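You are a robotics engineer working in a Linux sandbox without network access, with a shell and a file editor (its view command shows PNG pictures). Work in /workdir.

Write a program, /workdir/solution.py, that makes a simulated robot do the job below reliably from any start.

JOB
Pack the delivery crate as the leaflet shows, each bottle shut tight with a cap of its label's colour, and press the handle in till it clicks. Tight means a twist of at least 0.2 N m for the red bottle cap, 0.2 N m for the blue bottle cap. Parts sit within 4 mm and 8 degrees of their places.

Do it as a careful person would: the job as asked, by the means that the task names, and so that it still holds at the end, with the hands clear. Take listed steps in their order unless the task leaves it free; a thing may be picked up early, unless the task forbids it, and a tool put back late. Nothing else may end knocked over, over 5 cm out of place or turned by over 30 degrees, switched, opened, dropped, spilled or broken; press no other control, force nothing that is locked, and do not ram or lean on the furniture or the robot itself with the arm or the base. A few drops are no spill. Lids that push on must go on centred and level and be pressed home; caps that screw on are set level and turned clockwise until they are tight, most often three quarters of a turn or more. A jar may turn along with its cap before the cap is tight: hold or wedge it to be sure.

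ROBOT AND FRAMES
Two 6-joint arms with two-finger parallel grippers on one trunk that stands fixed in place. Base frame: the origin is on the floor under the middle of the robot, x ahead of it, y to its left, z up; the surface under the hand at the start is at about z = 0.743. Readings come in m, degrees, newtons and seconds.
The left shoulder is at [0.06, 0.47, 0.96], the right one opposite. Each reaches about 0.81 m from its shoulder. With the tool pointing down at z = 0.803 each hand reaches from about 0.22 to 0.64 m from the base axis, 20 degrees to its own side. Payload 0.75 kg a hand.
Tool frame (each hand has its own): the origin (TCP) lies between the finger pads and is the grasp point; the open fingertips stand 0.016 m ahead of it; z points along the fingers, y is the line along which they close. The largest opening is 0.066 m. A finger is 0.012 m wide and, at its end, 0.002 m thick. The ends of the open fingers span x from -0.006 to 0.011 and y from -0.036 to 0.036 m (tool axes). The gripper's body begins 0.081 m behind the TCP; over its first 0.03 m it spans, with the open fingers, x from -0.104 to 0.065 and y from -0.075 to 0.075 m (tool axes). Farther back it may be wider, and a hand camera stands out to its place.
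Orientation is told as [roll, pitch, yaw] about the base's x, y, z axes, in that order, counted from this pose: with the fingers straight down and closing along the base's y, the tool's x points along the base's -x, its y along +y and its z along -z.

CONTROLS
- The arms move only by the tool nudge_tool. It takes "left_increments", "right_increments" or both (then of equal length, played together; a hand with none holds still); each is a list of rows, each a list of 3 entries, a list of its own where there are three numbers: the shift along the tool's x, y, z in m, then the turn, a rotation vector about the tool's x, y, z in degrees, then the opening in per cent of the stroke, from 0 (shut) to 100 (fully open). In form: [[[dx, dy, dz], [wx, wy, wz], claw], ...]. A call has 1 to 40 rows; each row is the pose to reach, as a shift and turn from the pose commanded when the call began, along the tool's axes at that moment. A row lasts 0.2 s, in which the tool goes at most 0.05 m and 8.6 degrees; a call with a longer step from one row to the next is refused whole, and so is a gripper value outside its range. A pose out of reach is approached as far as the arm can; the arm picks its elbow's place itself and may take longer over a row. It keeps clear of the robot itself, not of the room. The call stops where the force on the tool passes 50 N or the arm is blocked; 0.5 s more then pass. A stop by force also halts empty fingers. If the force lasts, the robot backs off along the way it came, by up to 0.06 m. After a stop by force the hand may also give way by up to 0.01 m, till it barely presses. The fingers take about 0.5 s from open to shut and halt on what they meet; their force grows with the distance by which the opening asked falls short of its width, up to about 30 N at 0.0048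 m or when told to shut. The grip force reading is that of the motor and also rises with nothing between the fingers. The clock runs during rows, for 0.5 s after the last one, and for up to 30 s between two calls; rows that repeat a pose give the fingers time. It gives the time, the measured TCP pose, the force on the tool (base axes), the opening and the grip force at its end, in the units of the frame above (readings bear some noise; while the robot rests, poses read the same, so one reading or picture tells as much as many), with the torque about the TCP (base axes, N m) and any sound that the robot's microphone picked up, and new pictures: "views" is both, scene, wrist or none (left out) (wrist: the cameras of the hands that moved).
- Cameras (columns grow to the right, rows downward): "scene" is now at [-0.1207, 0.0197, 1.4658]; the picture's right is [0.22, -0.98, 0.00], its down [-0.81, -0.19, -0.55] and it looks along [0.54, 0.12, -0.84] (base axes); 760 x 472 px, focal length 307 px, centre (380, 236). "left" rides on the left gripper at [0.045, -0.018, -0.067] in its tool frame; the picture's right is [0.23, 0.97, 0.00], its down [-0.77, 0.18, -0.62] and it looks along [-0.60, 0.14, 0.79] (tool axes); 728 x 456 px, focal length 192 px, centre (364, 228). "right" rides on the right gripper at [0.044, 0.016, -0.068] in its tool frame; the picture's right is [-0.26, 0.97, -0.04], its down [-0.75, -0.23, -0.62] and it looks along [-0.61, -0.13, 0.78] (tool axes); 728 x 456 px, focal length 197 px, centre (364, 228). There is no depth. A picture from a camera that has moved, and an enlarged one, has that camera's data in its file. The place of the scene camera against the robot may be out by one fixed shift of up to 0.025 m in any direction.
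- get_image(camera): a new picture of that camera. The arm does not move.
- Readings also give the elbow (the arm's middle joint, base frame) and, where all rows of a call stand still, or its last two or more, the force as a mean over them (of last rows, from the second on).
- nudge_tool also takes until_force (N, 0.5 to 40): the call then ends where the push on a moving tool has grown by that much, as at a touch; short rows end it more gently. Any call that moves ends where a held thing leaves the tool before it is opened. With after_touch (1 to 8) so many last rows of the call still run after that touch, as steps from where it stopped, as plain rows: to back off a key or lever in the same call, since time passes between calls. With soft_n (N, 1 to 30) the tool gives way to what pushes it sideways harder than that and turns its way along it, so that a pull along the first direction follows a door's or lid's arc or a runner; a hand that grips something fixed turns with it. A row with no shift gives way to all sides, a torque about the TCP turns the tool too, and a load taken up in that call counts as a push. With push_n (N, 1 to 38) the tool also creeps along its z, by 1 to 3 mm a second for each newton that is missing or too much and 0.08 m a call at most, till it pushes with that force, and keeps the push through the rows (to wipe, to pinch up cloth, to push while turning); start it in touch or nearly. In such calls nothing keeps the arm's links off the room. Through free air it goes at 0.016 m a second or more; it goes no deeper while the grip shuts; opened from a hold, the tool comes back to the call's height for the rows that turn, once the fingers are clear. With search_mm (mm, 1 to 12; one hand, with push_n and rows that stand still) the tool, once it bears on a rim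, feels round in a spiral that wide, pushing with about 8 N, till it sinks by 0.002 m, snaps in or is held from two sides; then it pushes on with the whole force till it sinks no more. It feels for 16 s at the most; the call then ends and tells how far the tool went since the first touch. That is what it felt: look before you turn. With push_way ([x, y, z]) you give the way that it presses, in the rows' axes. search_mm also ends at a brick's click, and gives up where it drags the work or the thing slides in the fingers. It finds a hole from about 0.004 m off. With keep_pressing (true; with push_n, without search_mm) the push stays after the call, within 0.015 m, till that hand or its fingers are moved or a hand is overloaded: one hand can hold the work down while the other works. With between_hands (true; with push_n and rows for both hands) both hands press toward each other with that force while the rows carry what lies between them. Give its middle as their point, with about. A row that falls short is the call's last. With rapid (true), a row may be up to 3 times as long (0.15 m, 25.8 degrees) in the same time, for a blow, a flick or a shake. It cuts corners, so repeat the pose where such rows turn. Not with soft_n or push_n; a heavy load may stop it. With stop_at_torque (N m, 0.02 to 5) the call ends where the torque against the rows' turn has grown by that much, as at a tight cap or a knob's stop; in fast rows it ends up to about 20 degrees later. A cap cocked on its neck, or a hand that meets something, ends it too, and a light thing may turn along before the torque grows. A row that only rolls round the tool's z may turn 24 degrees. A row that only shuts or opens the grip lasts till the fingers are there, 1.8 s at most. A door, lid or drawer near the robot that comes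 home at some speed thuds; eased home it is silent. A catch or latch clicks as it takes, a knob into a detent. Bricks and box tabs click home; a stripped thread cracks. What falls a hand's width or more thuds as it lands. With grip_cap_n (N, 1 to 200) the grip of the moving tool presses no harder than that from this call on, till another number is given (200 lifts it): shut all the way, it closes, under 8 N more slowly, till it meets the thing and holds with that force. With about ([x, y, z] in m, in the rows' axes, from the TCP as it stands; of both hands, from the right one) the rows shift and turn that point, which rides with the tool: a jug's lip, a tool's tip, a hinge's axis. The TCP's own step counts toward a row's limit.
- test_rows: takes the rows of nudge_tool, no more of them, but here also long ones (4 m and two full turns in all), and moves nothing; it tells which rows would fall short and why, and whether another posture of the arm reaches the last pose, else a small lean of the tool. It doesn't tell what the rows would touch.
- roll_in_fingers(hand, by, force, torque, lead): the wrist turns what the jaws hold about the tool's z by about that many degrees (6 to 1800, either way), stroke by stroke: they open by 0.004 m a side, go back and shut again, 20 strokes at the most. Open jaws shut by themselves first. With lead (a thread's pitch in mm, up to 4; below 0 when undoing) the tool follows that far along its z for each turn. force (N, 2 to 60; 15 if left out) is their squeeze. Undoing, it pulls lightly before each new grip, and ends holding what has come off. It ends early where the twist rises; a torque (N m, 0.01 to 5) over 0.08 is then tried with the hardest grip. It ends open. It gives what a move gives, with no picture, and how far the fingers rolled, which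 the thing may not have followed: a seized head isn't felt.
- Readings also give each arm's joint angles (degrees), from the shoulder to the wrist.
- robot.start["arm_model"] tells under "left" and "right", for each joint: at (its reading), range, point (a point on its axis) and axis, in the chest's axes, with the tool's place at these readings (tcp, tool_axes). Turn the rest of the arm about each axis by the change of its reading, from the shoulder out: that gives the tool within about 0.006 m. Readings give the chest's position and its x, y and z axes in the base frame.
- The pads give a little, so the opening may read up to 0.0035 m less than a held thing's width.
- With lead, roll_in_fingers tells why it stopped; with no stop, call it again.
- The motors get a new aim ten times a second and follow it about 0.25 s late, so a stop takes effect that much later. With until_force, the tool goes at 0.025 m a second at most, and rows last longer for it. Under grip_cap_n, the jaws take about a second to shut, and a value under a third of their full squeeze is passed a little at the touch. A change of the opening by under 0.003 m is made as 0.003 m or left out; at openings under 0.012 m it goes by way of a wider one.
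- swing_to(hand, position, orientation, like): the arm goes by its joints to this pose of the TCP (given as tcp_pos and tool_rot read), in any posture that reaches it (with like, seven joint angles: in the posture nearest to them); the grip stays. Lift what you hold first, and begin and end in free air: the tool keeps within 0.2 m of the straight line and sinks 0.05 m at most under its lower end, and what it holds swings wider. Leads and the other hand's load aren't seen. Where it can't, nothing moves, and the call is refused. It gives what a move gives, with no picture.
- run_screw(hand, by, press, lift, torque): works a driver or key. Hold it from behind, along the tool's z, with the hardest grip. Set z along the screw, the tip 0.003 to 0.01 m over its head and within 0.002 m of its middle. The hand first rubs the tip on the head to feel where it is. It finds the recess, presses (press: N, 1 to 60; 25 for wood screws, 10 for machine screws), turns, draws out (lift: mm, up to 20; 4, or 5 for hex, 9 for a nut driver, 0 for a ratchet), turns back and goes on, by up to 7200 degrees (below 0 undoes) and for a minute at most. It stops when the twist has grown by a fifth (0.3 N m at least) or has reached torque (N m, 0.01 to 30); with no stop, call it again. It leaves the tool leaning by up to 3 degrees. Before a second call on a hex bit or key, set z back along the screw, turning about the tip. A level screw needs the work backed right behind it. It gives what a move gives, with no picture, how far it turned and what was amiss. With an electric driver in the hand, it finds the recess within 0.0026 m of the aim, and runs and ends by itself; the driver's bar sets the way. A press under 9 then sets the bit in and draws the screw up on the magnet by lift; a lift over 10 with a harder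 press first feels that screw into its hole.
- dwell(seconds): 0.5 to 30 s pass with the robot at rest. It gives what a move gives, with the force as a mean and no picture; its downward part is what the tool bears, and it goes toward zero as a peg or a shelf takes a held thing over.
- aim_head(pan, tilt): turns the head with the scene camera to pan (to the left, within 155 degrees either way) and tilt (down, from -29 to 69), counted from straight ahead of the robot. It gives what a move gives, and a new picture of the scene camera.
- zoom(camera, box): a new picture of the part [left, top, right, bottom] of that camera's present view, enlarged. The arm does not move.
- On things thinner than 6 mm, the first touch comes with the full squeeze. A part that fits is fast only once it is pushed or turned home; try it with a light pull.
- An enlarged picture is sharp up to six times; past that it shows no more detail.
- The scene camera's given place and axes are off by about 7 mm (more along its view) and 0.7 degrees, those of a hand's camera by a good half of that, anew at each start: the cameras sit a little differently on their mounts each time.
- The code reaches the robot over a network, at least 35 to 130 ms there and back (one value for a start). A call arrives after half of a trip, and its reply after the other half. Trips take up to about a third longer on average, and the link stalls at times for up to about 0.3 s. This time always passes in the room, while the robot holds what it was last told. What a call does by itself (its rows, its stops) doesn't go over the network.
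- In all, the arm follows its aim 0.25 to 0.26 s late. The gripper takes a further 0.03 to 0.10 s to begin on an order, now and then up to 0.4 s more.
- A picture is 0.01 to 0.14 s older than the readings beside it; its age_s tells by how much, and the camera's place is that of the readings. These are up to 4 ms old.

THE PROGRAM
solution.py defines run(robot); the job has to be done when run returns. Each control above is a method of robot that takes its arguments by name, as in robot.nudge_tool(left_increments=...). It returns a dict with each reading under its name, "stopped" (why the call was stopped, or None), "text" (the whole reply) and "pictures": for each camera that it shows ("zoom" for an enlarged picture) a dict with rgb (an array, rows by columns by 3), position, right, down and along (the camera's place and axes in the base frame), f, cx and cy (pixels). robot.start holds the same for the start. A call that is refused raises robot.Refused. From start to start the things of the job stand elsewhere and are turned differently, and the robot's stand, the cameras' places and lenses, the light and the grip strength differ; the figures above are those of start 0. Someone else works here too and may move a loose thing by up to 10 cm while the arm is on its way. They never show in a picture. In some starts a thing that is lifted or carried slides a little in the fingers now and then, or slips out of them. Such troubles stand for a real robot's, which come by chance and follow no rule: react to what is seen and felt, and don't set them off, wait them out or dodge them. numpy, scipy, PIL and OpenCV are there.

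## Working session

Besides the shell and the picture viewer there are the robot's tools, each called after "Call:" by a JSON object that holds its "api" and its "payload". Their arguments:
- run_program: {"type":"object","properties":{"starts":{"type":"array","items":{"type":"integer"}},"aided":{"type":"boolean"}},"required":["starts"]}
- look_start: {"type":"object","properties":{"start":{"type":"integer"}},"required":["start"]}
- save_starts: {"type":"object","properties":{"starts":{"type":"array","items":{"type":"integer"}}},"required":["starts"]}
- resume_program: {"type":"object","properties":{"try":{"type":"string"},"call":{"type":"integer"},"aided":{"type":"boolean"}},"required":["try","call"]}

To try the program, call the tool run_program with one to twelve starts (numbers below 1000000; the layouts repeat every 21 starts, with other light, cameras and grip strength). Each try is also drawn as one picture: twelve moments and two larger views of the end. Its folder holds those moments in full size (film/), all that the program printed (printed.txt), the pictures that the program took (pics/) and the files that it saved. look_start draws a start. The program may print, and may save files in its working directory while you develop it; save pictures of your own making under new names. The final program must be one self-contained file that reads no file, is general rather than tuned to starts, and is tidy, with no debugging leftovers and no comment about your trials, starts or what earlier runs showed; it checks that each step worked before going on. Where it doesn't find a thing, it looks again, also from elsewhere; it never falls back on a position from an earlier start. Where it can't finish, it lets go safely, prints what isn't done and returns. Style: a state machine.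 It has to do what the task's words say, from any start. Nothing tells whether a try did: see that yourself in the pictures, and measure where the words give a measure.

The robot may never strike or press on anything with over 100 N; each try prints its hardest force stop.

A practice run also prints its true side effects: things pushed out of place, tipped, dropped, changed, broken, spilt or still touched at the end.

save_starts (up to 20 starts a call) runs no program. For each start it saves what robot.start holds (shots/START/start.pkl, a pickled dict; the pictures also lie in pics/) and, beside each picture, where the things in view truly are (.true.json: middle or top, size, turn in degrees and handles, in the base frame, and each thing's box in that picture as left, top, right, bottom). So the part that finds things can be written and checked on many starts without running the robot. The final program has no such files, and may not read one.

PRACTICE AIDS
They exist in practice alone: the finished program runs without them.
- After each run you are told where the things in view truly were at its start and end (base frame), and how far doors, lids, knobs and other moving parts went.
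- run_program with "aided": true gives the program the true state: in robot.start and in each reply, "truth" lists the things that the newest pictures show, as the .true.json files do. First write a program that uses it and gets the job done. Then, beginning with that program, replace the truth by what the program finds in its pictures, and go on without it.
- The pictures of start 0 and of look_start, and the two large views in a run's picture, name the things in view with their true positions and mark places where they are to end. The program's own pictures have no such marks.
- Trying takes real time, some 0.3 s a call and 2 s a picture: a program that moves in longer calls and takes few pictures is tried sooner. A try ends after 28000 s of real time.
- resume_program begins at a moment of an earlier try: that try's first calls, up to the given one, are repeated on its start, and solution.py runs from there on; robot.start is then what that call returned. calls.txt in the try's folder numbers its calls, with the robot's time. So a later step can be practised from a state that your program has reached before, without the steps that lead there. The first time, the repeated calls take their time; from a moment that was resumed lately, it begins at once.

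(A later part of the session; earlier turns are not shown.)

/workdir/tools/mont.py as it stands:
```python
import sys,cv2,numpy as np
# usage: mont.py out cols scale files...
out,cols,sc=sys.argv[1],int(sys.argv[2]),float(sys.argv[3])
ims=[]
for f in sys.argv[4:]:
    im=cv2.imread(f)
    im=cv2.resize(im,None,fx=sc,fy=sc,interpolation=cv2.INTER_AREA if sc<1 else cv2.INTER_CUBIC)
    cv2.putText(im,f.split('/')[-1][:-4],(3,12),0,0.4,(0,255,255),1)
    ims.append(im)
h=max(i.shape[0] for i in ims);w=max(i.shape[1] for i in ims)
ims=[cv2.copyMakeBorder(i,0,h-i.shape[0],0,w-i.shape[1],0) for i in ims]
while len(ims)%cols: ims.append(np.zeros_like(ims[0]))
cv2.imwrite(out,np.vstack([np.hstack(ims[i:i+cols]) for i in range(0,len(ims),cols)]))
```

```bash
cd /workdir && cat src/vision.py
```

```text
# ---------------------------------------------------------------- frames and pictures

class Frame:
    """A pose T in its parent's frame (in the base frame if it has no parent)."""

    def __init__(self, T, parent=None):
        self.T, self.parent = T, parent

    @property
    def pose(self):
        return self.T if self.parent is None else self.parent.pose @ self.T

    def put(self, T, parent=None):
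        """Set the pose in the base frame, and ride on parent from now on."""
        self.T, self.parent = (T if parent is None else inverse(parent.pose) @ T), parent

    def rides_on(self, frame):
        return self is frame or (self.parent is not None and self.parent.rides_on(frame))


class Body(Frame):
    def __init__(self, shape, T, parent=None, scale=1.0):
        super().__init__(T, parent)
        self.shape, self.scale = shape, scale

    def point(self, local):
        return apply(self.pose, np.asarray(local) * self.scale)

    @property
    def middle(self):
        return self.point(self.shape.middle)

    def distance(self, points, far=0.03):
        """How far each point lies outside of the body, at least; no more than far is told."""
        local = apply(inverse(self.pose), points) / self.scale
        result = np.full(len(local), far / self.scale)
        near = np.all((local > self.shape.low - far) & (local < self.shape.high + far), axis=1)
        if near.any():
            each = [(local[near] @ s.normals.T - s.offsets).max(1) for s in self.shape.solids]
            result[near] = np.minimum(result[near], np.min(each, axis=0))
        return result * self.scale


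# Each colour is a stretch between two points (log red/green, log blue/green), from shade to full light.
HUES = {GREEN: ((-0.24, -0.25), (-0.36, -0.27)), WOOD: ((0.13, -0.40), (0.36, -0.48)),
        RED: ((0.70, -0.05), (1.50, 0.15)), BLUE: ((-0.40, 0.42), (-0.75, 0.85)),
        CYAN: ((-0.42, 0.03), (-0.80, 0.05)), BROWN: ((0.47, -0.28), (0.60, -0.36)),
        GREY: ((0.0, 0.03), (0.02, -0.10)), YELLOW: ((-0.06, -0.60), (0.35, -1.40))}


def colour_table():
    grid = np.stack(np.meshgrid(*[np.linspace(-2, 2, 201)] * 2, indexing="ij"), axis=-1)
    gaps = []
    for a, b in np.array([HUES[c] for c in range(len(HUES))]):
        along = np.clip((grid - a) @ (b - a) / ((b - a) @ (b - a)), 0, 1)
        gaps.append(np.linalg.norm(grid - a - along[..., None] * (b - a), axis=-1))
    weights = np.exp((np.min(gaps, axis=0) - np.array(gaps)) / 0.04)
    shares = weights / weights.sum(0)
    shares[WOOD] += 0.6 * shares[BROWN]
    return np.concatenate([shares, 1 - shares[[GREEN]], 0 * shares[:2]]).astype(np.float32)


COLOUR_TABLE = colour_table()


def chroma(rgb):
    logs = np.log(rgb + 5.0)
    return logs[..., 0] - logs[..., 1], logs[..., 2] - logs[..., 1]


def camera_pose(data):
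    axes = np.c_[data["right"], data["down"], data["along"]]
    return pose(data["position"], Rotation.from_matrix(axes).as_matrix())


class Camera(Frame):
    def __init__(self, name, data, T, parent=None):
        super().__init__(T, parent)
        self.name, self.f, self.centre = name, data["f"], np.array([data["cx"], data["cy"]])
        self.size = np.array(data["rgb"].shape[1::-1])
        self.gains = np.ones(3, np.float32)
        self.balance(data["rgb"])

    def balance(self, rgb):
        """Take out the colour cast, going by the green of the table."""
        rgb = cv2.blur(rgb.astype(np.float32), (5, 5))[::3, ::3].reshape(-1, 3)
        hues = np.stack(chroma(rgb[rgb[:, 1] > 35]), axis=1)
        goal = np.mean(HUES[GREEN], axis=0)
        peak = goal - 0.03
        for radius in (0.2, 0.15, 0.1, 0.1, 0.07, 0.07):
            near = hues[np.linalg.norm(hues - peak, axis=1) < radius]
            if len(near) < 300:
                return
            peak = np.median(near, axis=0)
        self.gains = np.exp([goal[0] - peak[0], 0, goal[1] - peak[1]]).astype(np.float32)


class Picture:
    """Valid for as long as its camera stays where it is."""

    def __init__(self, camera, data):
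        self.camera, self.f = camera, data["f"]
        self.centre = np.array([data["cx"], data["cy"]]) - 0.5
        self.rgb = cv2.GaussianBlur(data["rgb"].astype(np.float32) * camera.gains, (0, 0), 0.7)
        self.size = np.array(self.rgb.shape[1::-1])
        self.level = float(np.percentile(self.rgb[::8, ::8, 1], 85))
        self.maps = {}

    def project(self, points):
        local = apply(inverse(self.camera.pose), points)
        depth = local[..., 2]
        return self.centre + self.f * local[..., :2] / np.maximum(depth, 1e-3)[..., None], depth

    def rays(self, pixels):
        """Directions whose length along the camera's axis is one."""
        flat = (np.asarray(pixels, float) - self.centre) / self.f
        return np.concatenate([flat, np.ones(flat.shape[:-1] + (1,))], axis=-1) @ self.camera.pose[:3, :3].T

    def on_level(self, pixels, z):
        eye, rays = self.camera.pose[:3, 3], self.rays(pixels)
        return eye + rays * ((z - eye[2]) / np.minimum(rays[..., 2], -1e-3))[..., None]

    def contains(self, pixels, margin=3):
        return np.all((pixels > margin) & (pixels < self.size - 1 - margin), axis=-1)

    def sample(self, pixels):
        flat = np.asarray(pixels, np.float32).reshape(-1, 2)
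        rows = np.resize(flat, (len(flat) // 1024 + 1, 1024, 2))
        values = cv2.remap(self.rgb, rows, None, cv2.INTER_LINEAR, borderMode=cv2.BORDER_REPLICATE)
        return values.reshape(-1, 3)[:len(flat)].reshape(np.shape(pixels)[:-1] + (3,))

    def likeness(self, rgb, colour):
        """From 0 to 1, how much these values look like that colour (one, or one for each)."""
        a, b = (np.clip((c + 2) * 50 + 0.5, 0, 200).astype(int) for c in chroma(rgb))
        share = COLOUR_TABLE[colour, a, b]
        light = rgb.max(-1) / self.level
        black = np.maximum(share * np.clip((0.8 - light) / 0.25, 0, 1), np.clip((0.4 - light) / 0.15, 0, 1))
        return np.where(colour == BLACK, black, share)

    def map(self, colour):
        if colour not in self.maps:
            self.maps[colour] = cv2.blur(self.likeness(self.rgb, colour).astype(np.float32), (3, 3))
        return self.maps[colour]

    def shows(self, pixels, colour):
        column, row = (np.clip(pixels[..., k] + 0.5, 0, self.size[k] - 1).astype(int) for k in (0, 1))
        return self.map(colour)[row, column]


def cast(eye, rays, bodies):
    """What each ray meets first: how far (in ray lengths), which body, its colour and normal there."""
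    count = len(rays)
    depth, owner = np.full(count, np.inf), np.full(count, -1)
    colour, normal = np.full(count, GREEN), np.tile(Z, (count, 1))
    ways = unit(rays)

    def passing(offset, radius, directions):
        if norm(offset) <= radius:
            return np.arange(len(directions))
        return np.flatnonzero(directions @ offset > math.sqrt(offset @ offset - radius ** 2))

    for index, body in enumerate(bodies):
        near = passing(body.middle - eye, body.shape.radius * body.scale, ways)
        if not len(near):
            continue
        T = body.pose
        origin = (eye - T[:3, 3]) @ T[:3, :3] / body.scale
        local, local_ways = rays[near] @ T[:3, :3] / body.scale, ways[near] @ T[:3, :3]
        for solid in body.shape.solids:
            some = passing(solid.middle - origin, solid.radius, local_ways)
            if solid.colour == CLEAR or not len(some):
                continue
            slope = local[some] @ solid.normals.T + 1e-12
            reach = (solid.offsets - solid.normals @ origin) / slope
            entries = np.where(slope < 0, reach, -np.inf)
            entry = entries.max(1)
            rows = near[some]
            hit = (entry > 0) & (entry < np.where(slope > 0, reach, np.inf).min(1)) & (entry < depth[rows])
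            rows = rows[hit]
            depth[rows], owner[rows], colour[rows] = entry[hit], index, solid.colour
            normal[rows] = solid.normals[entries[hit].argmax(1)] @ T[:3, :3].T
    return depth, owner, colour, normal


# ---------------------------------------------------------------- fitting shapes to edges

class Outline:
    """The points on a body's edges that a picture should show, with what lies on either side."""

    def __init__(self, body, picture, others, most=500):
        self.body, self.picture = body, picture
        bodies = [body] + [b for b in others if b is not body]
        eye, axes = picture.camera.pose[:3, 3], body.pose[:3, :3]
        trace = body.shape.trace
        points = body.point(trace[:, 0])
        way, n1, n2 = (trace[:, k] @ axes.T for k in (1, 2, 3))
        seen1, seen2 = (((eye - points) * n).sum(1) > 0 for n in (n1, n2))
        pixels, depth = picture.project(points)
        sharp = (n1 * n2).sum(1) < 0.85
        rows = np.flatnonzero(((seen1 != seen2) | (sharp & seen1)) & (depth > 0.02) & picture.contains(pixels))
        rows = rows[np.unique(np.round(pixels[rows] / 2.5), axis=0, return_index=True)[1]]
        points, pixels, depth = points[rows], pixels[rows], depth[rows]
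        along = unit(picture.project(points + way[rows] * 1e-4)[0] - pixels)
        across = np.stack([along[:, 1], -along[:, 0]], axis=1)
        probes = np.concatenate([pixels - 1.3 * across, pixels + 1.3 * across, pixels])
        far, owner, colour, normal = (v.reshape((3, -1) + v.shape[1:]) if len(rows) else np.zeros((3,) + v.shape, v.dtype)
                                      for v in cast(eye, picture.rays(probes), bodies))
        own = body.shape.trace_colour[rows]
        fits = (owner[:2] == 0) & (colour[:2] == own)
        gap = np.where(fits, np.abs(np.minimum(far[:2], 9) - depth), 99)
        inner, each = gap.argmin(0), np.arange(len(rows))
        outer = 1 - inner
        beyond = colour[outer, each]
        rise = normal[inner, each, 2] - normal[outer, each, 2]
        bent = (normal[0] * normal[1]).sum(1) < 0.85
        keep = (fits.any(0) & (far[2] > depth - 0.7 * MM) & (beyond != OPAQUE)
                & ((beyond != own) | (bent & (own != BLACK)))
                & ((owner[outer, each] == 0) | (far[outer, each] > depth - 1.5 * MM)))
        keep = np.flatnonzero(keep)
        self.length = len(keep)
        keep = keep[np.linspace(0, len(keep) - 1, min(most, len(keep))).astype(int)]
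        self.local, self.colour = trace[rows[keep], 0], own[keep]
        self.outward = (across * np.where(inner == 0, 1, -1)[:, None])[keep]
        self.border = (beyond != own)[keep]
        self.brighter = np.where(np.abs(rise) > 0.6, np.sign(rise), 0)[keep]

    def match(self, reach):
        """For each point the likeliest edge within reach pixels: how far out it lies, and how sure it is."""
        picture = self.picture
        pixels = picture.project(self.body.point(self.local))[0]
        steps = np.arange(-math.ceil(reach) - 3, math.ceil(reach) + 4)
        line = pixels[:, None] + steps[:, None] * self.outward[:, None]
        along = self.outward[:, None, ::-1] * (1, -1)
        profile = sum(picture.sample(line + k * along) for k in (-1.5, 0, 1.5)) / 3
        change = (profile[:, 2:] - profile[:, :-2]) / np.sqrt((profile[:, 1:-1].max(-1, keepdims=True) + 15) * picture.level)
        slope = np.linalg.norm(change, axis=-1)
        before, here, after = slope[:, 1:-3], slope[:, 2:-2], slope[:, 3:-1]
        like = picture.likeness(profile, self.colour[:, None])
        inside, outside = np.maximum(like[:, 1:-5], like[:, :-6]), np.minimum(like[:, 5:-1], like[:, 6:])
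        right_way = change.sum(-1)[:, 2:-2] * self.brighter[:, None] <= 0
        sure = np.where(self.border[:, None], inside * (1 - outside), inside * right_way)
        sure = sure * np.clip((here - 0.025) / 0.06, 0, 1) * ((here >= before) & (here > after))
        best = (sure * here ** 0.3 / (1 + (steps[3:-3] / reach) ** 2)).argmax(1)
        a, b, c, sure = (v[np.arange(len(best)), best] for v in (before, here, after, sure))
        return steps[3:-3][best] + 0.5 * (a - c) / np.minimum(a - 2 * b + c, -1e-6) * (sure > 0), sure

    def contrast(self, points, gap):
        """For sets of trial places of the points: how many have the body's colour on their inner side only."""
        total = np.zeros(points.shape[:-2])
        for colour in set(self.colour[self.border]):
            rows = self.border & (self.colour == colour)
            pixels = self.picture.project(points[..., rows, :])[0]
            inside, outside = (self.picture.shows(pixels + k * gap * self.outward[rows], colour) for k in (-1, 1))
            total += (inside * (1 - outside)).sum(-1)
        return total

    def agreement(self, slack=0.6 * MM):
        """The share of the outline that the picture bears out."""
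        if not len(self.local):
            return 0.0
        depth = self.picture.project(self.body.point(self.local))[1]
        tolerance = 1.0 + slack * self.picture.f / depth
        offset, sure = self.match(float(np.median(tolerance)) + 0.5)
        weight = np.where(self.border, 1.0, 0.5)
        return float(weight @ ((np.abs(offset) < tolerance) & (sure > 0.2)) / weight.sum())


class Unknown:
    """A frame that a fit may move. The columns of spread are the steps (base axes, about pivot) of one sigma."""

    def __init__(self, frame, spread, pivot=None):
        spread = np.asarray(spread, float)
        spread = np.diag(spread)[:, spread > 0] if spread.ndim == 1 else spread.copy()
        if pivot is not None:
            spread[:3] += np.cross(spread[3:].T, frame.pose[:3, 3] - pivot).T
        self.frame, self.start = frame, frame.T
        self.spread = self.outer_axes().T @ spread
        self.value = np.zeros(spread.shape[1])

    def outer_axes(self):
        parent = self.frame.parent
        return np.eye(6) if parent is None else np.kron(np.eye(2), parent.pose[:3, :3])

    def set(self, value):
        self.value = value
        self.frame.T = nudged(self.start, self.spread @ value)

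    def effect(self, outline, points, pull):
        sign = int(outline.body.rides_on(self.frame)) - int(outline.picture.camera.rides_on(self.frame))
        if not sign:
            return np.zeros((len(points), len(self.value)))
        return sign * np.c_[pull, np.cross(points - self.frame.pose[:3, 3], pull)] @ self.outer_axes() @ self.spread


class UnknownScale:
    """The common size of some bodies."""

    def __init__(self, bodies, spread):
        self.bodies, self.spread, self.start, self.value = bodies, spread, bodies[0].scale, np.zeros(1)

    def set(self, value):
        self.value = value
        for body in self.bodies:
            body.scale = self.start * math.exp(self.spread * value[0])

    def effect(self, outline, points, pull):
        growth = ((points - outline.body.pose[:3, 3]) * pull).sum(1, keepdims=True)
        return growth * self.spread * (outline.body in self.bodies)


def loose(shift, turn):
    return np.array([shift] * 3 + [turn] * 3)


def sliding(shift, turn):
    return np.array([shift, shift, 0, 0, 0, turn])


def fit(pictures, bodies, unknowns, scene, reaches=(6, 4, 2.5, 1.5, 1), most=400):
    """Move the unknowns till the bodies' edges lie on the pictures' edges, seeking reaches mm around.

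    Gives the covariance of the unknowns' values."""
    ends = np.cumsum([len(u.value) for u in unknowns])
    normal = np.eye(ends[-1])
    for reach in reaches:
        matches = []
        for picture, body in itertools.product(pictures, bodies):
            outline = Outline(body, picture, scene, most)
            if len(outline.local) < 8:
                continue
            pixels, depth = picture.project(body.point(outline.local))
            fineness = picture.f / np.median(depth) * MM
            radius = float(np.clip(reach * max(fineness, picture.f / 200), 2, 30))
            offset, sure = outline.match(radius)
            sure = sure * np.where(outline.border, 1.0, 0.6 if reach < 3 else 0.15)
            sure *= min(1.0, 60 / len(sure)) / (0.5 ** 2 + (0.3 * fineness) ** 2)
            matches.append((outline, pixels + offset[:, None] * outline.outward, sure, radius))
        for tighten in (1.0, 0.6, 0.4, 0.3):
            values = np.concatenate([u.value for u in unknowns])
            normal, right = np.eye(len(values)), -values
            for outline, targets, sure, radius in matches:
                picture = outline.picture
                points = outline.body.point(outline.local)
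                pixels, depth = picture.project(points)
                miss = ((targets - pixels) * outline.outward).sum(1)
                inward = -((pixels - picture.centre) * outline.outward).sum(1)
                pull = np.c_[outline.outward * picture.f, inward] / depth[:, None] @ picture.camera.pose[:3, :3].T
                J = np.hstack([u.effect(outline, points, pull) for u in unknowns])
                weight = sure / (1 + (miss / max(0.8, radius * tighten)) ** 2) ** 2 / max(1.0, reach / 2) ** 2
                normal += J.T @ (J * weight[:, None])
                right += J.T @ (miss * weight)
            values = values + np.linalg.solve(normal, right)
            for unknown, value in zip(unknowns, np.split(values, ends[:-1])):
                unknown.set(value)
    return np.linalg.inv(normal)


def swivel(frame, picture, bodies, scene, widest=8 * DEG):
    """Turn a frame about its camera to where the bodies cover their colours best."""
    eye = picture.camera.pose[:3, 3]
    turns = np.array(list(itertools.product(np.linspace(-widest, widest, 17), repeat=3)))
    turns = Rotation.from_rotvec(turns[np.linalg.norm(turns, axis=1) < 1.15 * widest]).as_matrix()
    score = np.zeros(len(turns))
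    for body in bodies:
        outline = Outline(body, picture, scene, 80)
        if len(outline.local):
            trials = (body.point(outline.local) - eye) @ turns.transpose(0, 2, 1) + eye
            score += outline.contrast(trials, 2.5) * math.sqrt(outline.length) / len(outline.local)
    if score.any():
        best = turns[score.argmax()]
        frame.put(pose(eye - best @ eye, best) @ frame.pose, frame.parent)
```

```bash
cd /workdir && cat tools/dev.py tools/common.py tools/t3.py exp/base.py exp/e3.py
```

```text
import sys,pickle,os,time,json
sys.path.insert(0,'/workdir/tools')
for _m in open('/workdir/src/ORDER').read().split():
    exec(compile(open(f'/workdir/src/{_m}.py').read(),f'src/{_m}.py','exec'))
np.set_printoptions(suppress=True,linewidth=200,precision=2)
exec(open('/workdir/tools/common.py').read())
SCALES=np.array([1.,1.057,0.93,0.972,0.936,1.027,0.94,0.954,1.02,1.007,1.021,0.953,0.908,0.915,0.941,0.968,0.915,0.924,0.93,1.051,0.926])*1.024
TRUE_SHAPES={'long divider':LONG_DIVIDER,'short divider':SHORT_DIVIDER,'ice pack':ICE_PACK,'black coffee bottle':BOTTLE[RED],'milk coffee bottle':BOTTLE[BLUE],'red bottle cap':CAP[RED],'blue bottle cap':CAP[BLUE],'carrying handle':HANDLE,'delivery crate':CRATE,'slotted stand':STAND}
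def true_bodies(things,s):
    out=[]
    for t in things:
        if t['name'] not in TRUE_SHAPES: continue
        sh=TRUE_SHAPES[t['name']]; yaw=t['yaw']*DEG+(math.pi/2 if sh is ICE_PACK else 0)
        R=rot(Z*yaw)
        if sh is HANDLE and t['tilt']>45: R=R@rot(X*math.pi/2)
        p=np.array(t['centre'])-R@sh.middle*s
        if sh is not HANDLE: p[2]=t['foot_top_z'][0]+0.0003
        out.append(Body(sh,pose(p,R),scale=s))
    return out
def overlay(pic,bodies,scene,k=1,gain=1.5,reach=2.5):
    im=cv2.resize(np.clip(pic.rgb*gain*100/pic.level,0,255).astype(np.uint8)[...,::-1],None,fx=k,fy=k,interpolation=cv2.INTER_CUBIC)
    for b in bodies:
        o=Outline(b,pic,scene,2000)
        if not len(o.local): continue
        px=pic.project(b.point(o.local))[0]; off,sure=o.match(reach)
        for p,f,s,bd in zip(px,off,sure,o.border):
            c=((0,255,0) if bd else (255,255,0)) if s>0.2 and abs(f)<1.5 else (255,0,255)
            q=np.round((p+0.5)*k-0.5).astype(int)
            im[q[1]:q[1]+1+(k>1),q[0]:q[0]+1+(k>1)]=c
    return im
def sheet(ims,cols,name,sc=1):
    ims=[cv2.resize(i,None,fx=sc,fy=sc,interpolation=cv2.INTER_AREA) for i in ims]
    h=max(i.shape[0] for i in ims);w=max(i.shape[1] for i in ims)
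    ims=[cv2.copyMakeBorder(i,0,h-i.shape[0],0,w-i.shape[1],0) for i in ims]
    while len(ims)%cols: ims.append(np.zeros_like(ims[0]))
    cv2.imwrite(name,np.vstack([np.hstack(ims[i:i+cols]) for i in range(0,len(ims),cols)]))
from dev import *
SH={'left':np.array([.06,.47,.96]),'right':np.array([.06,-.47,.96])}
OUT=[]
for s in range(11):
    L=pickle.load(open(f'runs/007_start{s}/log.pkl','rb')); st=L[0][2]; B=true_bodies(st['truth'],SCALES[s])
    d=L[3][2]['pictures']['scene']; cam=Camera('scene',d,camera_pose(d)); T0=cam.T
    tiles=[Picture(cam,L[i][2]['pictures']['zoom']) for i in range(4,8)]
    swivel(cam,Picture(cam,d),B,B,3*DEG)
    fit(tiles,B,[Unknown(cam,loose(.02,1*DEG))],B,(10,6,4,2,1))
    print(s,'scene',step_to(T0,cam.T)/loose(MM,DEG))
    for h in ('left','right'):
        d=st['pictures'][h]; hand=Frame(tool_pose(st[h+'_tcp_pos'],st[h+'_tool_rot']))
        M=inverse(hand.T)@camera_pose(d); c=Camera(h,d,M,hand)
        for i,(n,k,r) in enumerate(L):
            if h not in r.get('pictures',{}): continue
            R=camera_pose(r['pictures'][h])@inverse(M); hand.T=R
            F=[Body(FINGERS[k],pose([0,k*r[h+'_grip_width']/2,0]),hand) for k in(-1,1)]
            pic=Picture(c,r['pictures'][h])
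            if i==0: fit([pic],F,[Unknown(c,loose(4*MM,.3*DEG))],F,(20,20,12,8,4,2,1))
            swivel(hand,pic,B,B+F)
            fit([pic],B,[Unknown(hand,loose(15*MM,3*DEG),c.pose[:3,3])],B+F,(12,8,6,4,2,1,1))
            O=[Outline(b,pic,B+F) for b in B]; ag=sum(o.agreement()*o.length for o in O)/sum(o.length for o in O)
            q=np.array(r[h+'_joint angles'])[[0,1,3,4,5,6]]*([-1,1,1,-1,1,-1] if h=='left' else 1)*DEG
            e=step_to(R,hand.T); dq=np.linalg.solve(jacobian(SH[h],q),e)
            OUT.append(dict(s=s,h=h,i=i,q=q,R=R,T=hand.T,ag=ag,mount=c.T,scene=cam.T))
            if s<1: print(' ',h,i,'%.2f'%ag,(q/DEG).round(0),(e/loose(MM,DEG)).round(1),(dq/DEG).round(1))
pickle.dump(OUT,open('tmp/views.pkl','wb')); print(np.sort([o['ag'] for o in OUT])[[0,1,2,3,5,10,20,50,150,250]])

import pickle, time
LOG=[]
class Rec:
    def __init__(s,robot): s.r=robot; s.start=robot.start; s.Refused=robot.Refused; s.last=robot.start; s.cmd={}; s.claw={'left':100,'right':100}; LOG.append(('start',{},robot.start)); s.t0=time.time()
    def __getattr__(s,n):
        def f(**k):
            r=getattr(s.r,n)(**k)
            if 'left_tcp_pos' in r: s.last=r
            r['cmd']={h:T.copy() for h,T in s.cmd.items()}; r['real']=time.time()-s.t0
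            LOG.append((n,k,r)); return r
        return f
    def T(s,h): return tool_pose(s.last[h+'_tcp_pos'],s.last[h+'_tool_rot'])
    def swing(s,h,T):
        s.cmd[h]=T
        return s.swing_to(hand=h,position=[float(v) for v in T[:3,3]],orientation=[float(v) for v in tool_angles(T)])
    def go(s,h,T,claw=None,v=0.03,w=6,hold=0,**k):
        C=s.cmd[h]; d=step_to(np.eye(4),inverse(C)@T)
        if claw is not None: s.claw[h]=claw
        n=int(max(1,math.ceil(norm(d[:3])/v),math.ceil(norm(d[3:])/DEG/w)))
        rows=[[(d[:3]*min(i,n)/n).tolist(),(d[3:]/DEG*min(i,n)/n).tolist(),s.claw[h]] for i in range(1,n+1+hold)]
        s.cmd[h]=T
        return s.nudge_tool(**{h+'_increments':rows},**k)
    def show(s,h,tag=''):
        e=step_to(s.cmd[h],s.T(h)); r=s.last
        print(len(LOG)-1,tag,r['time'],'pos',r[h+'_tcp_pos'],'err',np.round(e[:3]/MM,1),np.round(e[3:]/DEG,1),'F',r[h+'_ft_force'],'M',r[h+'_moment'],'w',r[h+'_grip_width'],r[h+'_grasp_force'],r['stopped'])
    def extra(s):
        print('   ',[l for l in s.last['text'].split('\n') if not l.startswith(('left_','right_','chest','head','time'))], [k for k in s.last if k not in s.start])
def run(robot):
    R=Rec(robot)
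    try: main(R)
    finally:
        print('real',time.time()-R.t0)
        pickle.dump(LOG,open('log.pkl','wb'))
SH={'left':np.array([.06,.47,.96]),'right':np.array([.06,-.47,.96])}
def proj(p,P):
    d=np.asarray(P)-p['position']; return np.array([p['cx']+p['f']*(d@p['right'])/(d@p['along']),p['cy']+p['f']*(d@p['down'])/(d@p['along'])])
def zoom_at(R,cam,p,P,k):
    u,v=proj(p,P); h,w=p['rgb'].shape[:2]; a,b=w/k/2,h/k/2
    u=min(max(u,a),w-a); v=min(max(v,b),h-b)
    return R.zoom(camera=cam,box=[int(u-a),int(v-b),int(u+a),int(v+b)])

def look_pose(h,R,eye,target,roll=0):
    p=R.start['pictures'][h]; T0=tool_pose(R.start[h+'_tcp_pos'],R.start[h+'_tool_rot'])
    M=inverse(T0)@pose(p['position'],np.c_[p['right'],p['down'],p['along']])
    return M
def main(R):
    rng=np.random.default_rng(int(R.start['pictures']['left']['f']*10))
    park={'left':pose([0.27,0.50,1.08],tool_axes(0)),'right':pose([0.27,-0.47,1.08],tool_axes(0))}
    for h in ('right','left'): R.swing(h,park[h])
    sc=R.aim_head(pan=5,tilt=50)['pictures']['scene']
    px=np.array([proj(sc,p) for p in itertools.product((.19,.75),(-.40,.55),(.73,.88))])
    lo,hi=px.min(0),px.max(0); k=min(760/((hi-lo)[0]/2+2),472/((hi-lo)[1]/2+2)); w,hh=int(760/k),int(472/k); c=((lo+hi)/2).astype(int)
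    for u in (c[0]+1-w,c[0]-1):
        for v in (c[1]+1-hh,c[1]-1): R.zoom(camera='scene',box=[int(u),int(v),int(u+w),int(v+hh)])
    for h in ('left','right'):
        n=0
        while n<12:
            P=np.array([rng.uniform(.25,.55),rng.uniform(0,.35) if h=='left' else rng.uniform(-.25,.1),rng.uniform(.96,1.02)])
            az=math.atan2(*(P-SH[h])[1::-1]); tilt=rng.choice([0,0,0,15,30])*DEG
            head=math.atan2(.07-P[1],.55-P[0])+rng.uniform(-50,50)*DEG
            T=pose(P,tool_axes(head,tilt)); q=joints_for(SH[h],T)
            if q is None or q[2]<30*DEG or abs(q[5])>120*DEG: continue
            try:
                R.swing(h,T)
                R.go(h,T,claw=[100,100,60,100,30,100][n%6],hold=2,views='wrist'); n+=1
            except R.Refused as e: print(e)
        R.swing(h,park[h])
```

View /workdir/start0/pics/000_scene.png

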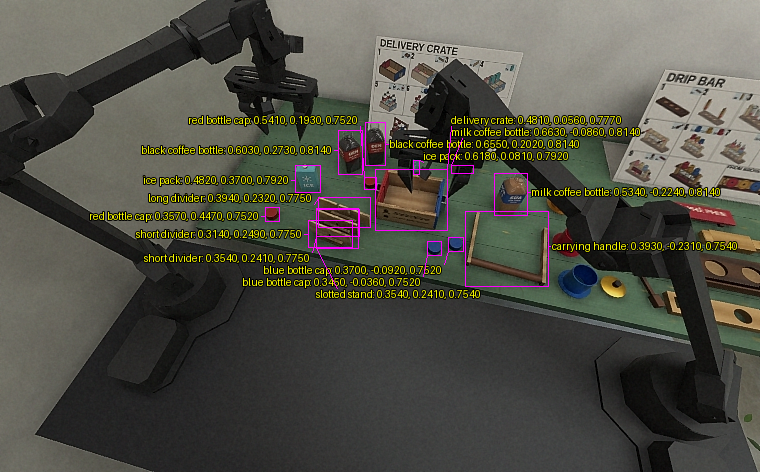

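```bash
cd /workdir && ls runs runs/003_start0/pics runs/006_start0 runs/006_start0/p tmp pics | head -200; cat shots/0/pics/*scene*.true.json | head -c 5000
```

```text
pics:

runs:
003_start0
005_start0
006_start0
007_start0
007_start1
007_start10
007_start2
007_start3
007_start4
007_start5
007_start6
007_start7
007_start8
007_start9

runs/003_start0/pics:
000_left.json
000_left.png
000_right.json
000_right.png
000_scene.json
000_scene.png
003_scene.json
003_scene.png
004_zoom.json
004_zoom.png
005_zoom.json
005_zoom.png
006_zoom.json
006_zoom.png
007_zoom.json
007_zoom.png
008_zoom.json
008_zoom.png
009_zoom.json
009_zoom.png
010_zoom.json
010_zoom.png
011_zoom.json
011_zoom.png
012_zoom.json
012_zoom.png
013_zoom.json
013_zoom.png
014_zoom.json
014_zoom.png
015_zoom.json
015_zoom.png

runs/006_start0:
calls.txt
film
film.png
log.pkl
p
pics
printed.txt
solution.py

runs/006_start0/p:
0l.png
0r.png
0s.png
12z.png
13z.png
16z.png
17z.png
19l.png
21l.png
23l.png
24z.png
25z.png
26z.png
28l.png
29z.png
31l.png
33l.png
34z.png
36l.png
38l.png
39z.png
40z.png
42l.png
44l.png
45z.png
47l.png
48z.png
4z.png
50l.png
51z.png
53l.png
55r.png
56z.png
57z.png
59r.png
5z.png
60z.png
62r.png
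64r.png
65z.png
67r.png
68z.png
8z.png
9z.png

tmp:
T0.pkl
a.png
b.png
g1.png
g2.png
g3.png
layouts.png
layouts.txt
o1.png
o2.png
views.pkl
{"time_s": 0.0, "things": [{"name": "long divider", "centre": [0.394, 0.232, 0.775], "size": [0.162, 0.006, 0.051], "yaw": -102.0, "tilt": 0, "foot_top_z": [0.749, 0.801], "box": [318, 197, 370, 227]}, {"name": "short divider", "centre": [0.354, 0.241, 0.775], "size": [0.127, 0.006, 0.051], "yaw": 78.0, "tilt": 180, "foot_top_z": [0.749, 0.801], "box": [316, 209, 359, 236]}, {"name": "ice pack", "centre": [0.482, 0.37, 0.792], "size": [0.026, 0.055, 0.098], "yaw": -169.0, "tilt": 0, "foot_top_z": [0.743, 0.842], "box": [295, 165, 320, 192]}, {"name": "short divider", "centre": [0.314, 0.249, 0.775], "size": [0.127, 0.006, 0.051], "yaw": -102.0, "tilt": 180, "foot_top_z": [0.749, 0.801], "box": [308, 220, 352, 247]}, {"name": "ice pack", "centre": [0.618, 0.081, 0.792], "size": [0.026, 0.055, 0.098], "yaw": -132.0, "tilt": 0, "foot_top_z": [0.743, 0.842], "box": [413, 160, 419, 174]}, {"name": "black coffee bottle", "centre": [0.655, 0.202, 0.814], "size": [0.055, 0.055, 0.141], "yaw": -157.0, "tilt": 0, "foot_top_z": [0.743, 0.885], "box": [365, 122, 385, 165]}, {"name": "black coffee bottle", "centre": [0.603, 0.273, 0.814], "size": [0.055, 0.055, 0.141], "yaw": -136.0, "tilt": 0, "foot_top_z": [0.743, 0.885], "box": [338, 130, 362, 174]}, {"name": "milk coffee bottle", "centre": [0.663, -0.086, 0.814], "size": [0.055, 0.055, 0.141], "yaw": 57.0, "tilt": 0, "foot_top_z": [0.743, 0.885], "box": [451, 165, 473, 173]}, {"name": "milk coffee bottle", "centre": [0.534, -0.224, 0.814], "size": [0.055, 0.055, 0.141], "yaw": 103.0, "tilt": 0, "foot_top_z": [0.743, 0.885], "box": [494, 173, 527, 215]}, {"name": "red bottle cap", "centre": [0.541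, 0.193, 0.752], "size": [0.036, 0.036, 0.017], "yaw": -50.0, "tilt": 0, "foot_top_z": [0.743, 0.761], "box": [364, 177, 376, 189]}, {"name": "red bottle cap", "centre": [0.357, 0.447, 0.752], "size": [0.036, 0.036, 0.017], "yaw": -148.0, "tilt": 0, "foot_top_z": [0.743, 0.761], "box": [265, 207, 279, 221]}, {"name": "blue bottle cap", "centre": [0.37, -0.092, 0.752], "size": [0.036, 0.036, 0.017], "yaw": -2.0, "tilt": 0, "foot_top_z": [0.743, 0.761], "box": [448, 237, 463, 251]}, {"name": "blue bottle cap", "centre": [0.345, -0.036, 0.752], "size": [0.036, 0.036, 0.017], "yaw": -106.0, "tilt": 0, "foot_top_z": [0.743, 0.761], "box": [427, 241, 441, 255]}, {"name": "carrying handle", "centre": [0.393, -0.231, 0.754], "size": [0.197, 0.02, 0.179], "yaw": -95.0, "tilt": 90, "foot_top_z": [0.743, 0.764], "box": [465, 211, 548, 286]}, {"name": "delivery crate", "centre": [0.481, 0.056, 0.777], "size": [0.207, 0.143, 0.068], "yaw": -91.0, "tilt": 0, "foot_top_z": [0.743, 0.811], "box": [375, 169, 447, 230]}, {"name": "slotted stand", "centre": [0.354, 0.241, 0.754], "size": [0.082, 0.106, 0.02], "yaw": -102.0, "tilt": 0, "foot_top_z": [0.743, 0.764], "box": [316, 208, 358, 248]}]}
```

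```bash
cd /workdir && python3 tools/mont.py tmp/m10.png 3 0.62 runs/006_start0/p/{19l,21l,23l,28l,31l,33l,36l,42l,55r}.png && cat tmp/layouts.txt | head -30; cat tools/reach.py tools/shapefit.py tools/t2.py
```

```text
== start 0 16 [0.3287, 0.3013, 1.0925] [0.2871, 0.0039, 1.0464] [12.8, 56.7] [-0.1207  0.0197  1.4658] 307.0 192.5 197.2
    black coffee bottle [0.603, 0.273, 0.814] [0.055, 0.055, 0.141] -136.0 0 [0.743, 0.885] 
    black coffee bottle [0.655, 0.202, 0.814] [0.055, 0.055, 0.141] -157.0 0 [0.743, 0.885] 
    blue bottle cap [0.345, -0.036, 0.752] [0.036, 0.036, 0.017] -106.0 0 [0.743, 0.761] 
    blue bottle cap [0.37, -0.092, 0.752] [0.036, 0.036, 0.017] -2.0 0 [0.743, 0.761] 
    carrying handle [0.393, -0.231, 0.754] [0.197, 0.02, 0.179] -95.0 90 [0.743, 0.764] 
    delivery crate [0.481, 0.056, 0.777] [0.207, 0.143, 0.068] -91.0 0 [0.743, 0.811] 
    ice pack [0.482, 0.37, 0.792] [0.026, 0.055, 0.098] -169.0 0 [0.743, 0.842] 
    ice pack [0.618, 0.081, 0.792] [0.026, 0.055, 0.098] -132.0 0 [0.743, 0.842] 
    long divider [0.394, 0.232, 0.775] [0.162, 0.006, 0.051] -102.0 0 [0.749, 0.801] 
    milk coffee bottle [0.534, -0.224, 0.814] [0.055, 0.055, 0.141] 103.0 0 [0.743, 0.885] 
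    milk coffee bottle [0.663, -0.086, 0.814] [0.055, 0.055, 0.141] 57.0 0 [0.743, 0.885] 
    red bottle cap [0.357, 0.447, 0.752] [0.036, 0.036, 0.017] -148.0 0 [0.743, 0.761] 
    red bottle cap [0.541, 0.193, 0.752] [0.036, 0.036, 0.017] -50.0 0 [0.743, 0.761] 
    short divider [0.314, 0.249, 0.775] [0.127, 0.006, 0.051] -102.0 180 [0.749, 0.801] 
    short divider [0.354, 0.241, 0.775] [0.127, 0.006, 0.051] 78.0 180 [0.749, 0.801] 
    slotted stand [0.354, 0.241, 0.754] [0.082, 0.106, 0.02] -102.0 0 [0.743, 0.764] 
== start 1 16 [0.4105, 0.3243, 1.0335] [0.3491, -0.0348, 0.9968] [-3.8, 47.1] [-0.1051 -0.0068  1.4818] 301.3 218.2 216.7
    black coffee bottle [0.671, 0.17, 0.818] [0.058, 0.058, 0.149] 15.0 0 [0.743, 0.893] 
    black coffee bottle [0.681, -0.125, 0.818] [0.058, 0.058, 0.149] -81.0 0 [0.743, 0.893] 
    blue bottle cap [0.289, -0.184, 0.753] [0.038, 0.038, 0.018] -21.0 0 [0.743, 0.762] 
    blue bottle cap [0.538, 0.219, 0.753] [0.038, 0.038, 0.018] 165.0 0 [0.743, 0.762] 
    carrying handle [0.425, -0.2, 0.754] [0.208, 0.022, 0.189] -89.0 90 [0.743, 0.765] 
    delivery crate [0.482, 0.066, 0.779] [0.219, 0.151, 0.071] -78.0 0 [0.743, 0.815] 
    ice pack [0.555, -0.292, 0.795] [0.028, 0.058, 0.104] 161.0 0 [0.743, 0.847] 
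    ice pack [0.597, -0.172, 0.795] [0.028, 0.058, 0.104] 27.0 0 [0.743, 0.847] 
    long divider [0.448, 0.368, 0.777] [0.171, 0.006, 0.054] 105.0 0 [0.75, 0.804] 
    milk coffee bottle [0.612, 0.342, 0.818] [0.058, 0.058, 0.149] 130.0 0 [0.743, 0.893] 
    milk coffee bottle [0.653, 0.02, 0.818] [0.058, 0.058, 0.149] 153.0 0 [0.743, 0.893] 
    red bottle cap [0.336, 0.035, 0.753] [0.038, 0.038, 0.018] 28.0 0 [0.743, 0.762] 
import json,glob,pickle,numpy as np
def things(s):
    T={}
    for c in ['scene','left','right']:
        for t in json.load(open(f'shots/{s}/pics/000_{c}.true.json'))['things']:
            T[(t['name'],tuple(t['centre']))]=t
    return [T[k] for k in sorted(T)]
if __name__=='__main__':
  for s in (0,21,42,19,40):
    print(s)
    for t in things(s): print('  ',t['name'],t['centre'],t['size'],t['yaw'],t['tilt'],t['foot_top_z'])
  for s in range(21):
    o=[]
    for t in things(s):
        x,y,_=t['centre']
        if 'stand' in t['name']: continue
        o.append('%s %d/%d'%(''.join(w[0] for w in t['name'].split()),100*np.hypot(x-.06,y-.47),100*np.hypot(x-.06,y+.47)))
    print(s,' '.join(o))
from dev import *
from scipy.spatial import cKDTree
def derivs(make,P):
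    """shapes, and per shape d(trace)/d(param)"""
    S=make(P); keys=list(P); out={}
    Sp=[make({**P,k:P[k]+0.01}) for k in keys]
    for n,sh in S.items():
        D=[]
        for si,s in enumerate(sh.solids):
            if not s.traced: continue
            dc=np.stack([(q[n].solids[si].corners-s.corners)/0.01 for q in Sp],-1)
            for a,b,_,_ in s.edges:
                ia,ib=(np.linalg.norm(s.corners-v,axis=1).argmin() for v in(a,b)); c=max(1,round(norm(b-a)/(2*MM)))
                D+=[dc[ia]+(dc[ib]-dc[ia])*(k+.5)/c for k in range(c)]
        sh.D=np.array(D); sh.tree=cKDTree(np.c_[sh.trace[:,0],sh.trace_colour]); sh.key=n
    return S
def reduced(pictures,bodies,unknowns,scene,npar,reach):
    v=np.concatenate([u.value for u in unknowns]); m=len(v)
    N=np.zeros((m+npar,m+npar)); N[:m,:m]=np.eye(m); r=np.r_[-v,np.zeros(npar)]; ag={}
    for pic in pictures:
        for b in bodies:
            o=Outline(b,pic,scene,800)
            if len(o.local)<8: continue
            pts=b.point(o.local); px,dep=pic.project(pts); fine=pic.f/np.median(dep)*MM
            rad=float(np.clip(reach*fine,2,20)); off,sure=o.match(rad)
            ag.setdefault(b.shape.name,[]).append((o.agreement(),len(px)))
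            w=sure*min(1,60/len(sure))/(.25+(.3*fine)**2)/(1+(off/max(.8,rad*.5))**2)**2
            pull=np.c_[o.outward*pic.f,-((px-pic.centre)*o.outward).sum(1)]/dep[:,None]@pic.camera.pose[:3,:3].T
            D=b.shape.D[b.shape.tree.query(np.c_[o.local,o.colour])[1]]
            J=np.hstack([u.effect(o,pts,pull) for u in unknowns]+[np.einsum('ni,nik->nk',pull@b.pose[:3,:3]*b.scale,D)])
            N+=J.T@(J*w[:,None]); r+=J.T@(off*w)
    K=np.linalg.solve(N[:m,:m],N[:m,m:])
    return N[m:,m:]-N[m:,:m]@K, r[m:]-K.T@r[:m], ag
from shapefit import *
P=dict(xa=-.7,xb=9.3,yi=0.2,yo=1.6,zt=15.5,wa=-16,wb=18.8,wi=4.4,wo=20.6)
COLOUR_TABLE[BLACK]=1-COLOUR_TABLE[GREEN]
def make(P):
    o={}
    for s in (-1,1):
        tip=[(P['xa'],P['yi']*s,P['zt']),(P['xa'],P['yo']*s,P['zt']),(P['xb'],P['yi']*s,P['zt']),(P['xb'],P['yo']*s,P['zt'])]
        waist=plate((P['wa'],P['wb']),(P['wi']*s,P['wo']*s),-30)
        root=plate((-28,31),(5*s,27*s),-54)
        o[s]=Shape('finger',[Solid(tip+waist,BLACK),Solid(waist+root,OPAQUE),Solid(root+plate((-25,28),(6*s,28*s),-84),OPAQUE)])
    return o

G=[]
for s in range(11):
    L=pickle.load(open(f'runs/007_start{s}/log.pkl','rb')); st=L[0][2]
    for h in ('left','right'):
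        d=st['pictures'][h]; hand=Frame(tool_pose(st[h+'_tcp_pos'],st[h+'_tool_rot']))
        cam=Camera(h,d,inverse(hand.T)@camera_pose(d),hand); hand.T=np.eye(4)
        V=[]
        for r in [r for n,k,r in L if h in r.get('pictures',{})][2:6]:
            V.append((Picture(cam,r['pictures'][h]),[Body(FINGERS[k],pose([0,k*r[h+'_grip_width']/2,0]),hand) for k in(-1,1)]))
        G.append((V,Unknown(cam,loose(2.5*MM,.3*DEG))))
import shapefit,dev
O=dev.Outline
class O2(O):
    def __init__(s,b,p,others,most=500):
        O.__init__(s,b,p,p.F,most)
        if b not in p.F: s.local=s.local[:0]
dev.Outline=shapefit.Outline=O2
for it in range(8):
    S=derivs(make,P); N=np.eye(len(P))*.3; r=np.zeros(len(P)); A=[]
    for V,u in G:
        for pic,F in V:
            pic.F=F
            for b,k in zip(F,(-1,1)): b.shape=S[k]
        pics=[p for p,_ in V]; FF=sum([F for _,F in V],[])
        fit(pics,FF,[u],FF,(8,8,6,4,2,1) if it<2 else (2,1))
        a,b,ag=reduced(pics,FF,[u],FF,len(P),2 if it<3 else 1); N+=a; r+=b; A.append(np.mean([x[0] for x in ag['finger']]))
    for k,d in zip(P,np.linalg.solve(N,r)): P[k]+=d
    print({k:round(float(v),2) for k,v in P.items()},np.mean(A),np.min(A))
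E=np.array([step_to(u.start,u.frame.T)/loose(MM,DEG) for _,u in G]); print(E.mean(0),E.std(0),abs(E).max(0))
print(np.array([u.frame.T[:3,3]/MM for _,u in G]).T)
```

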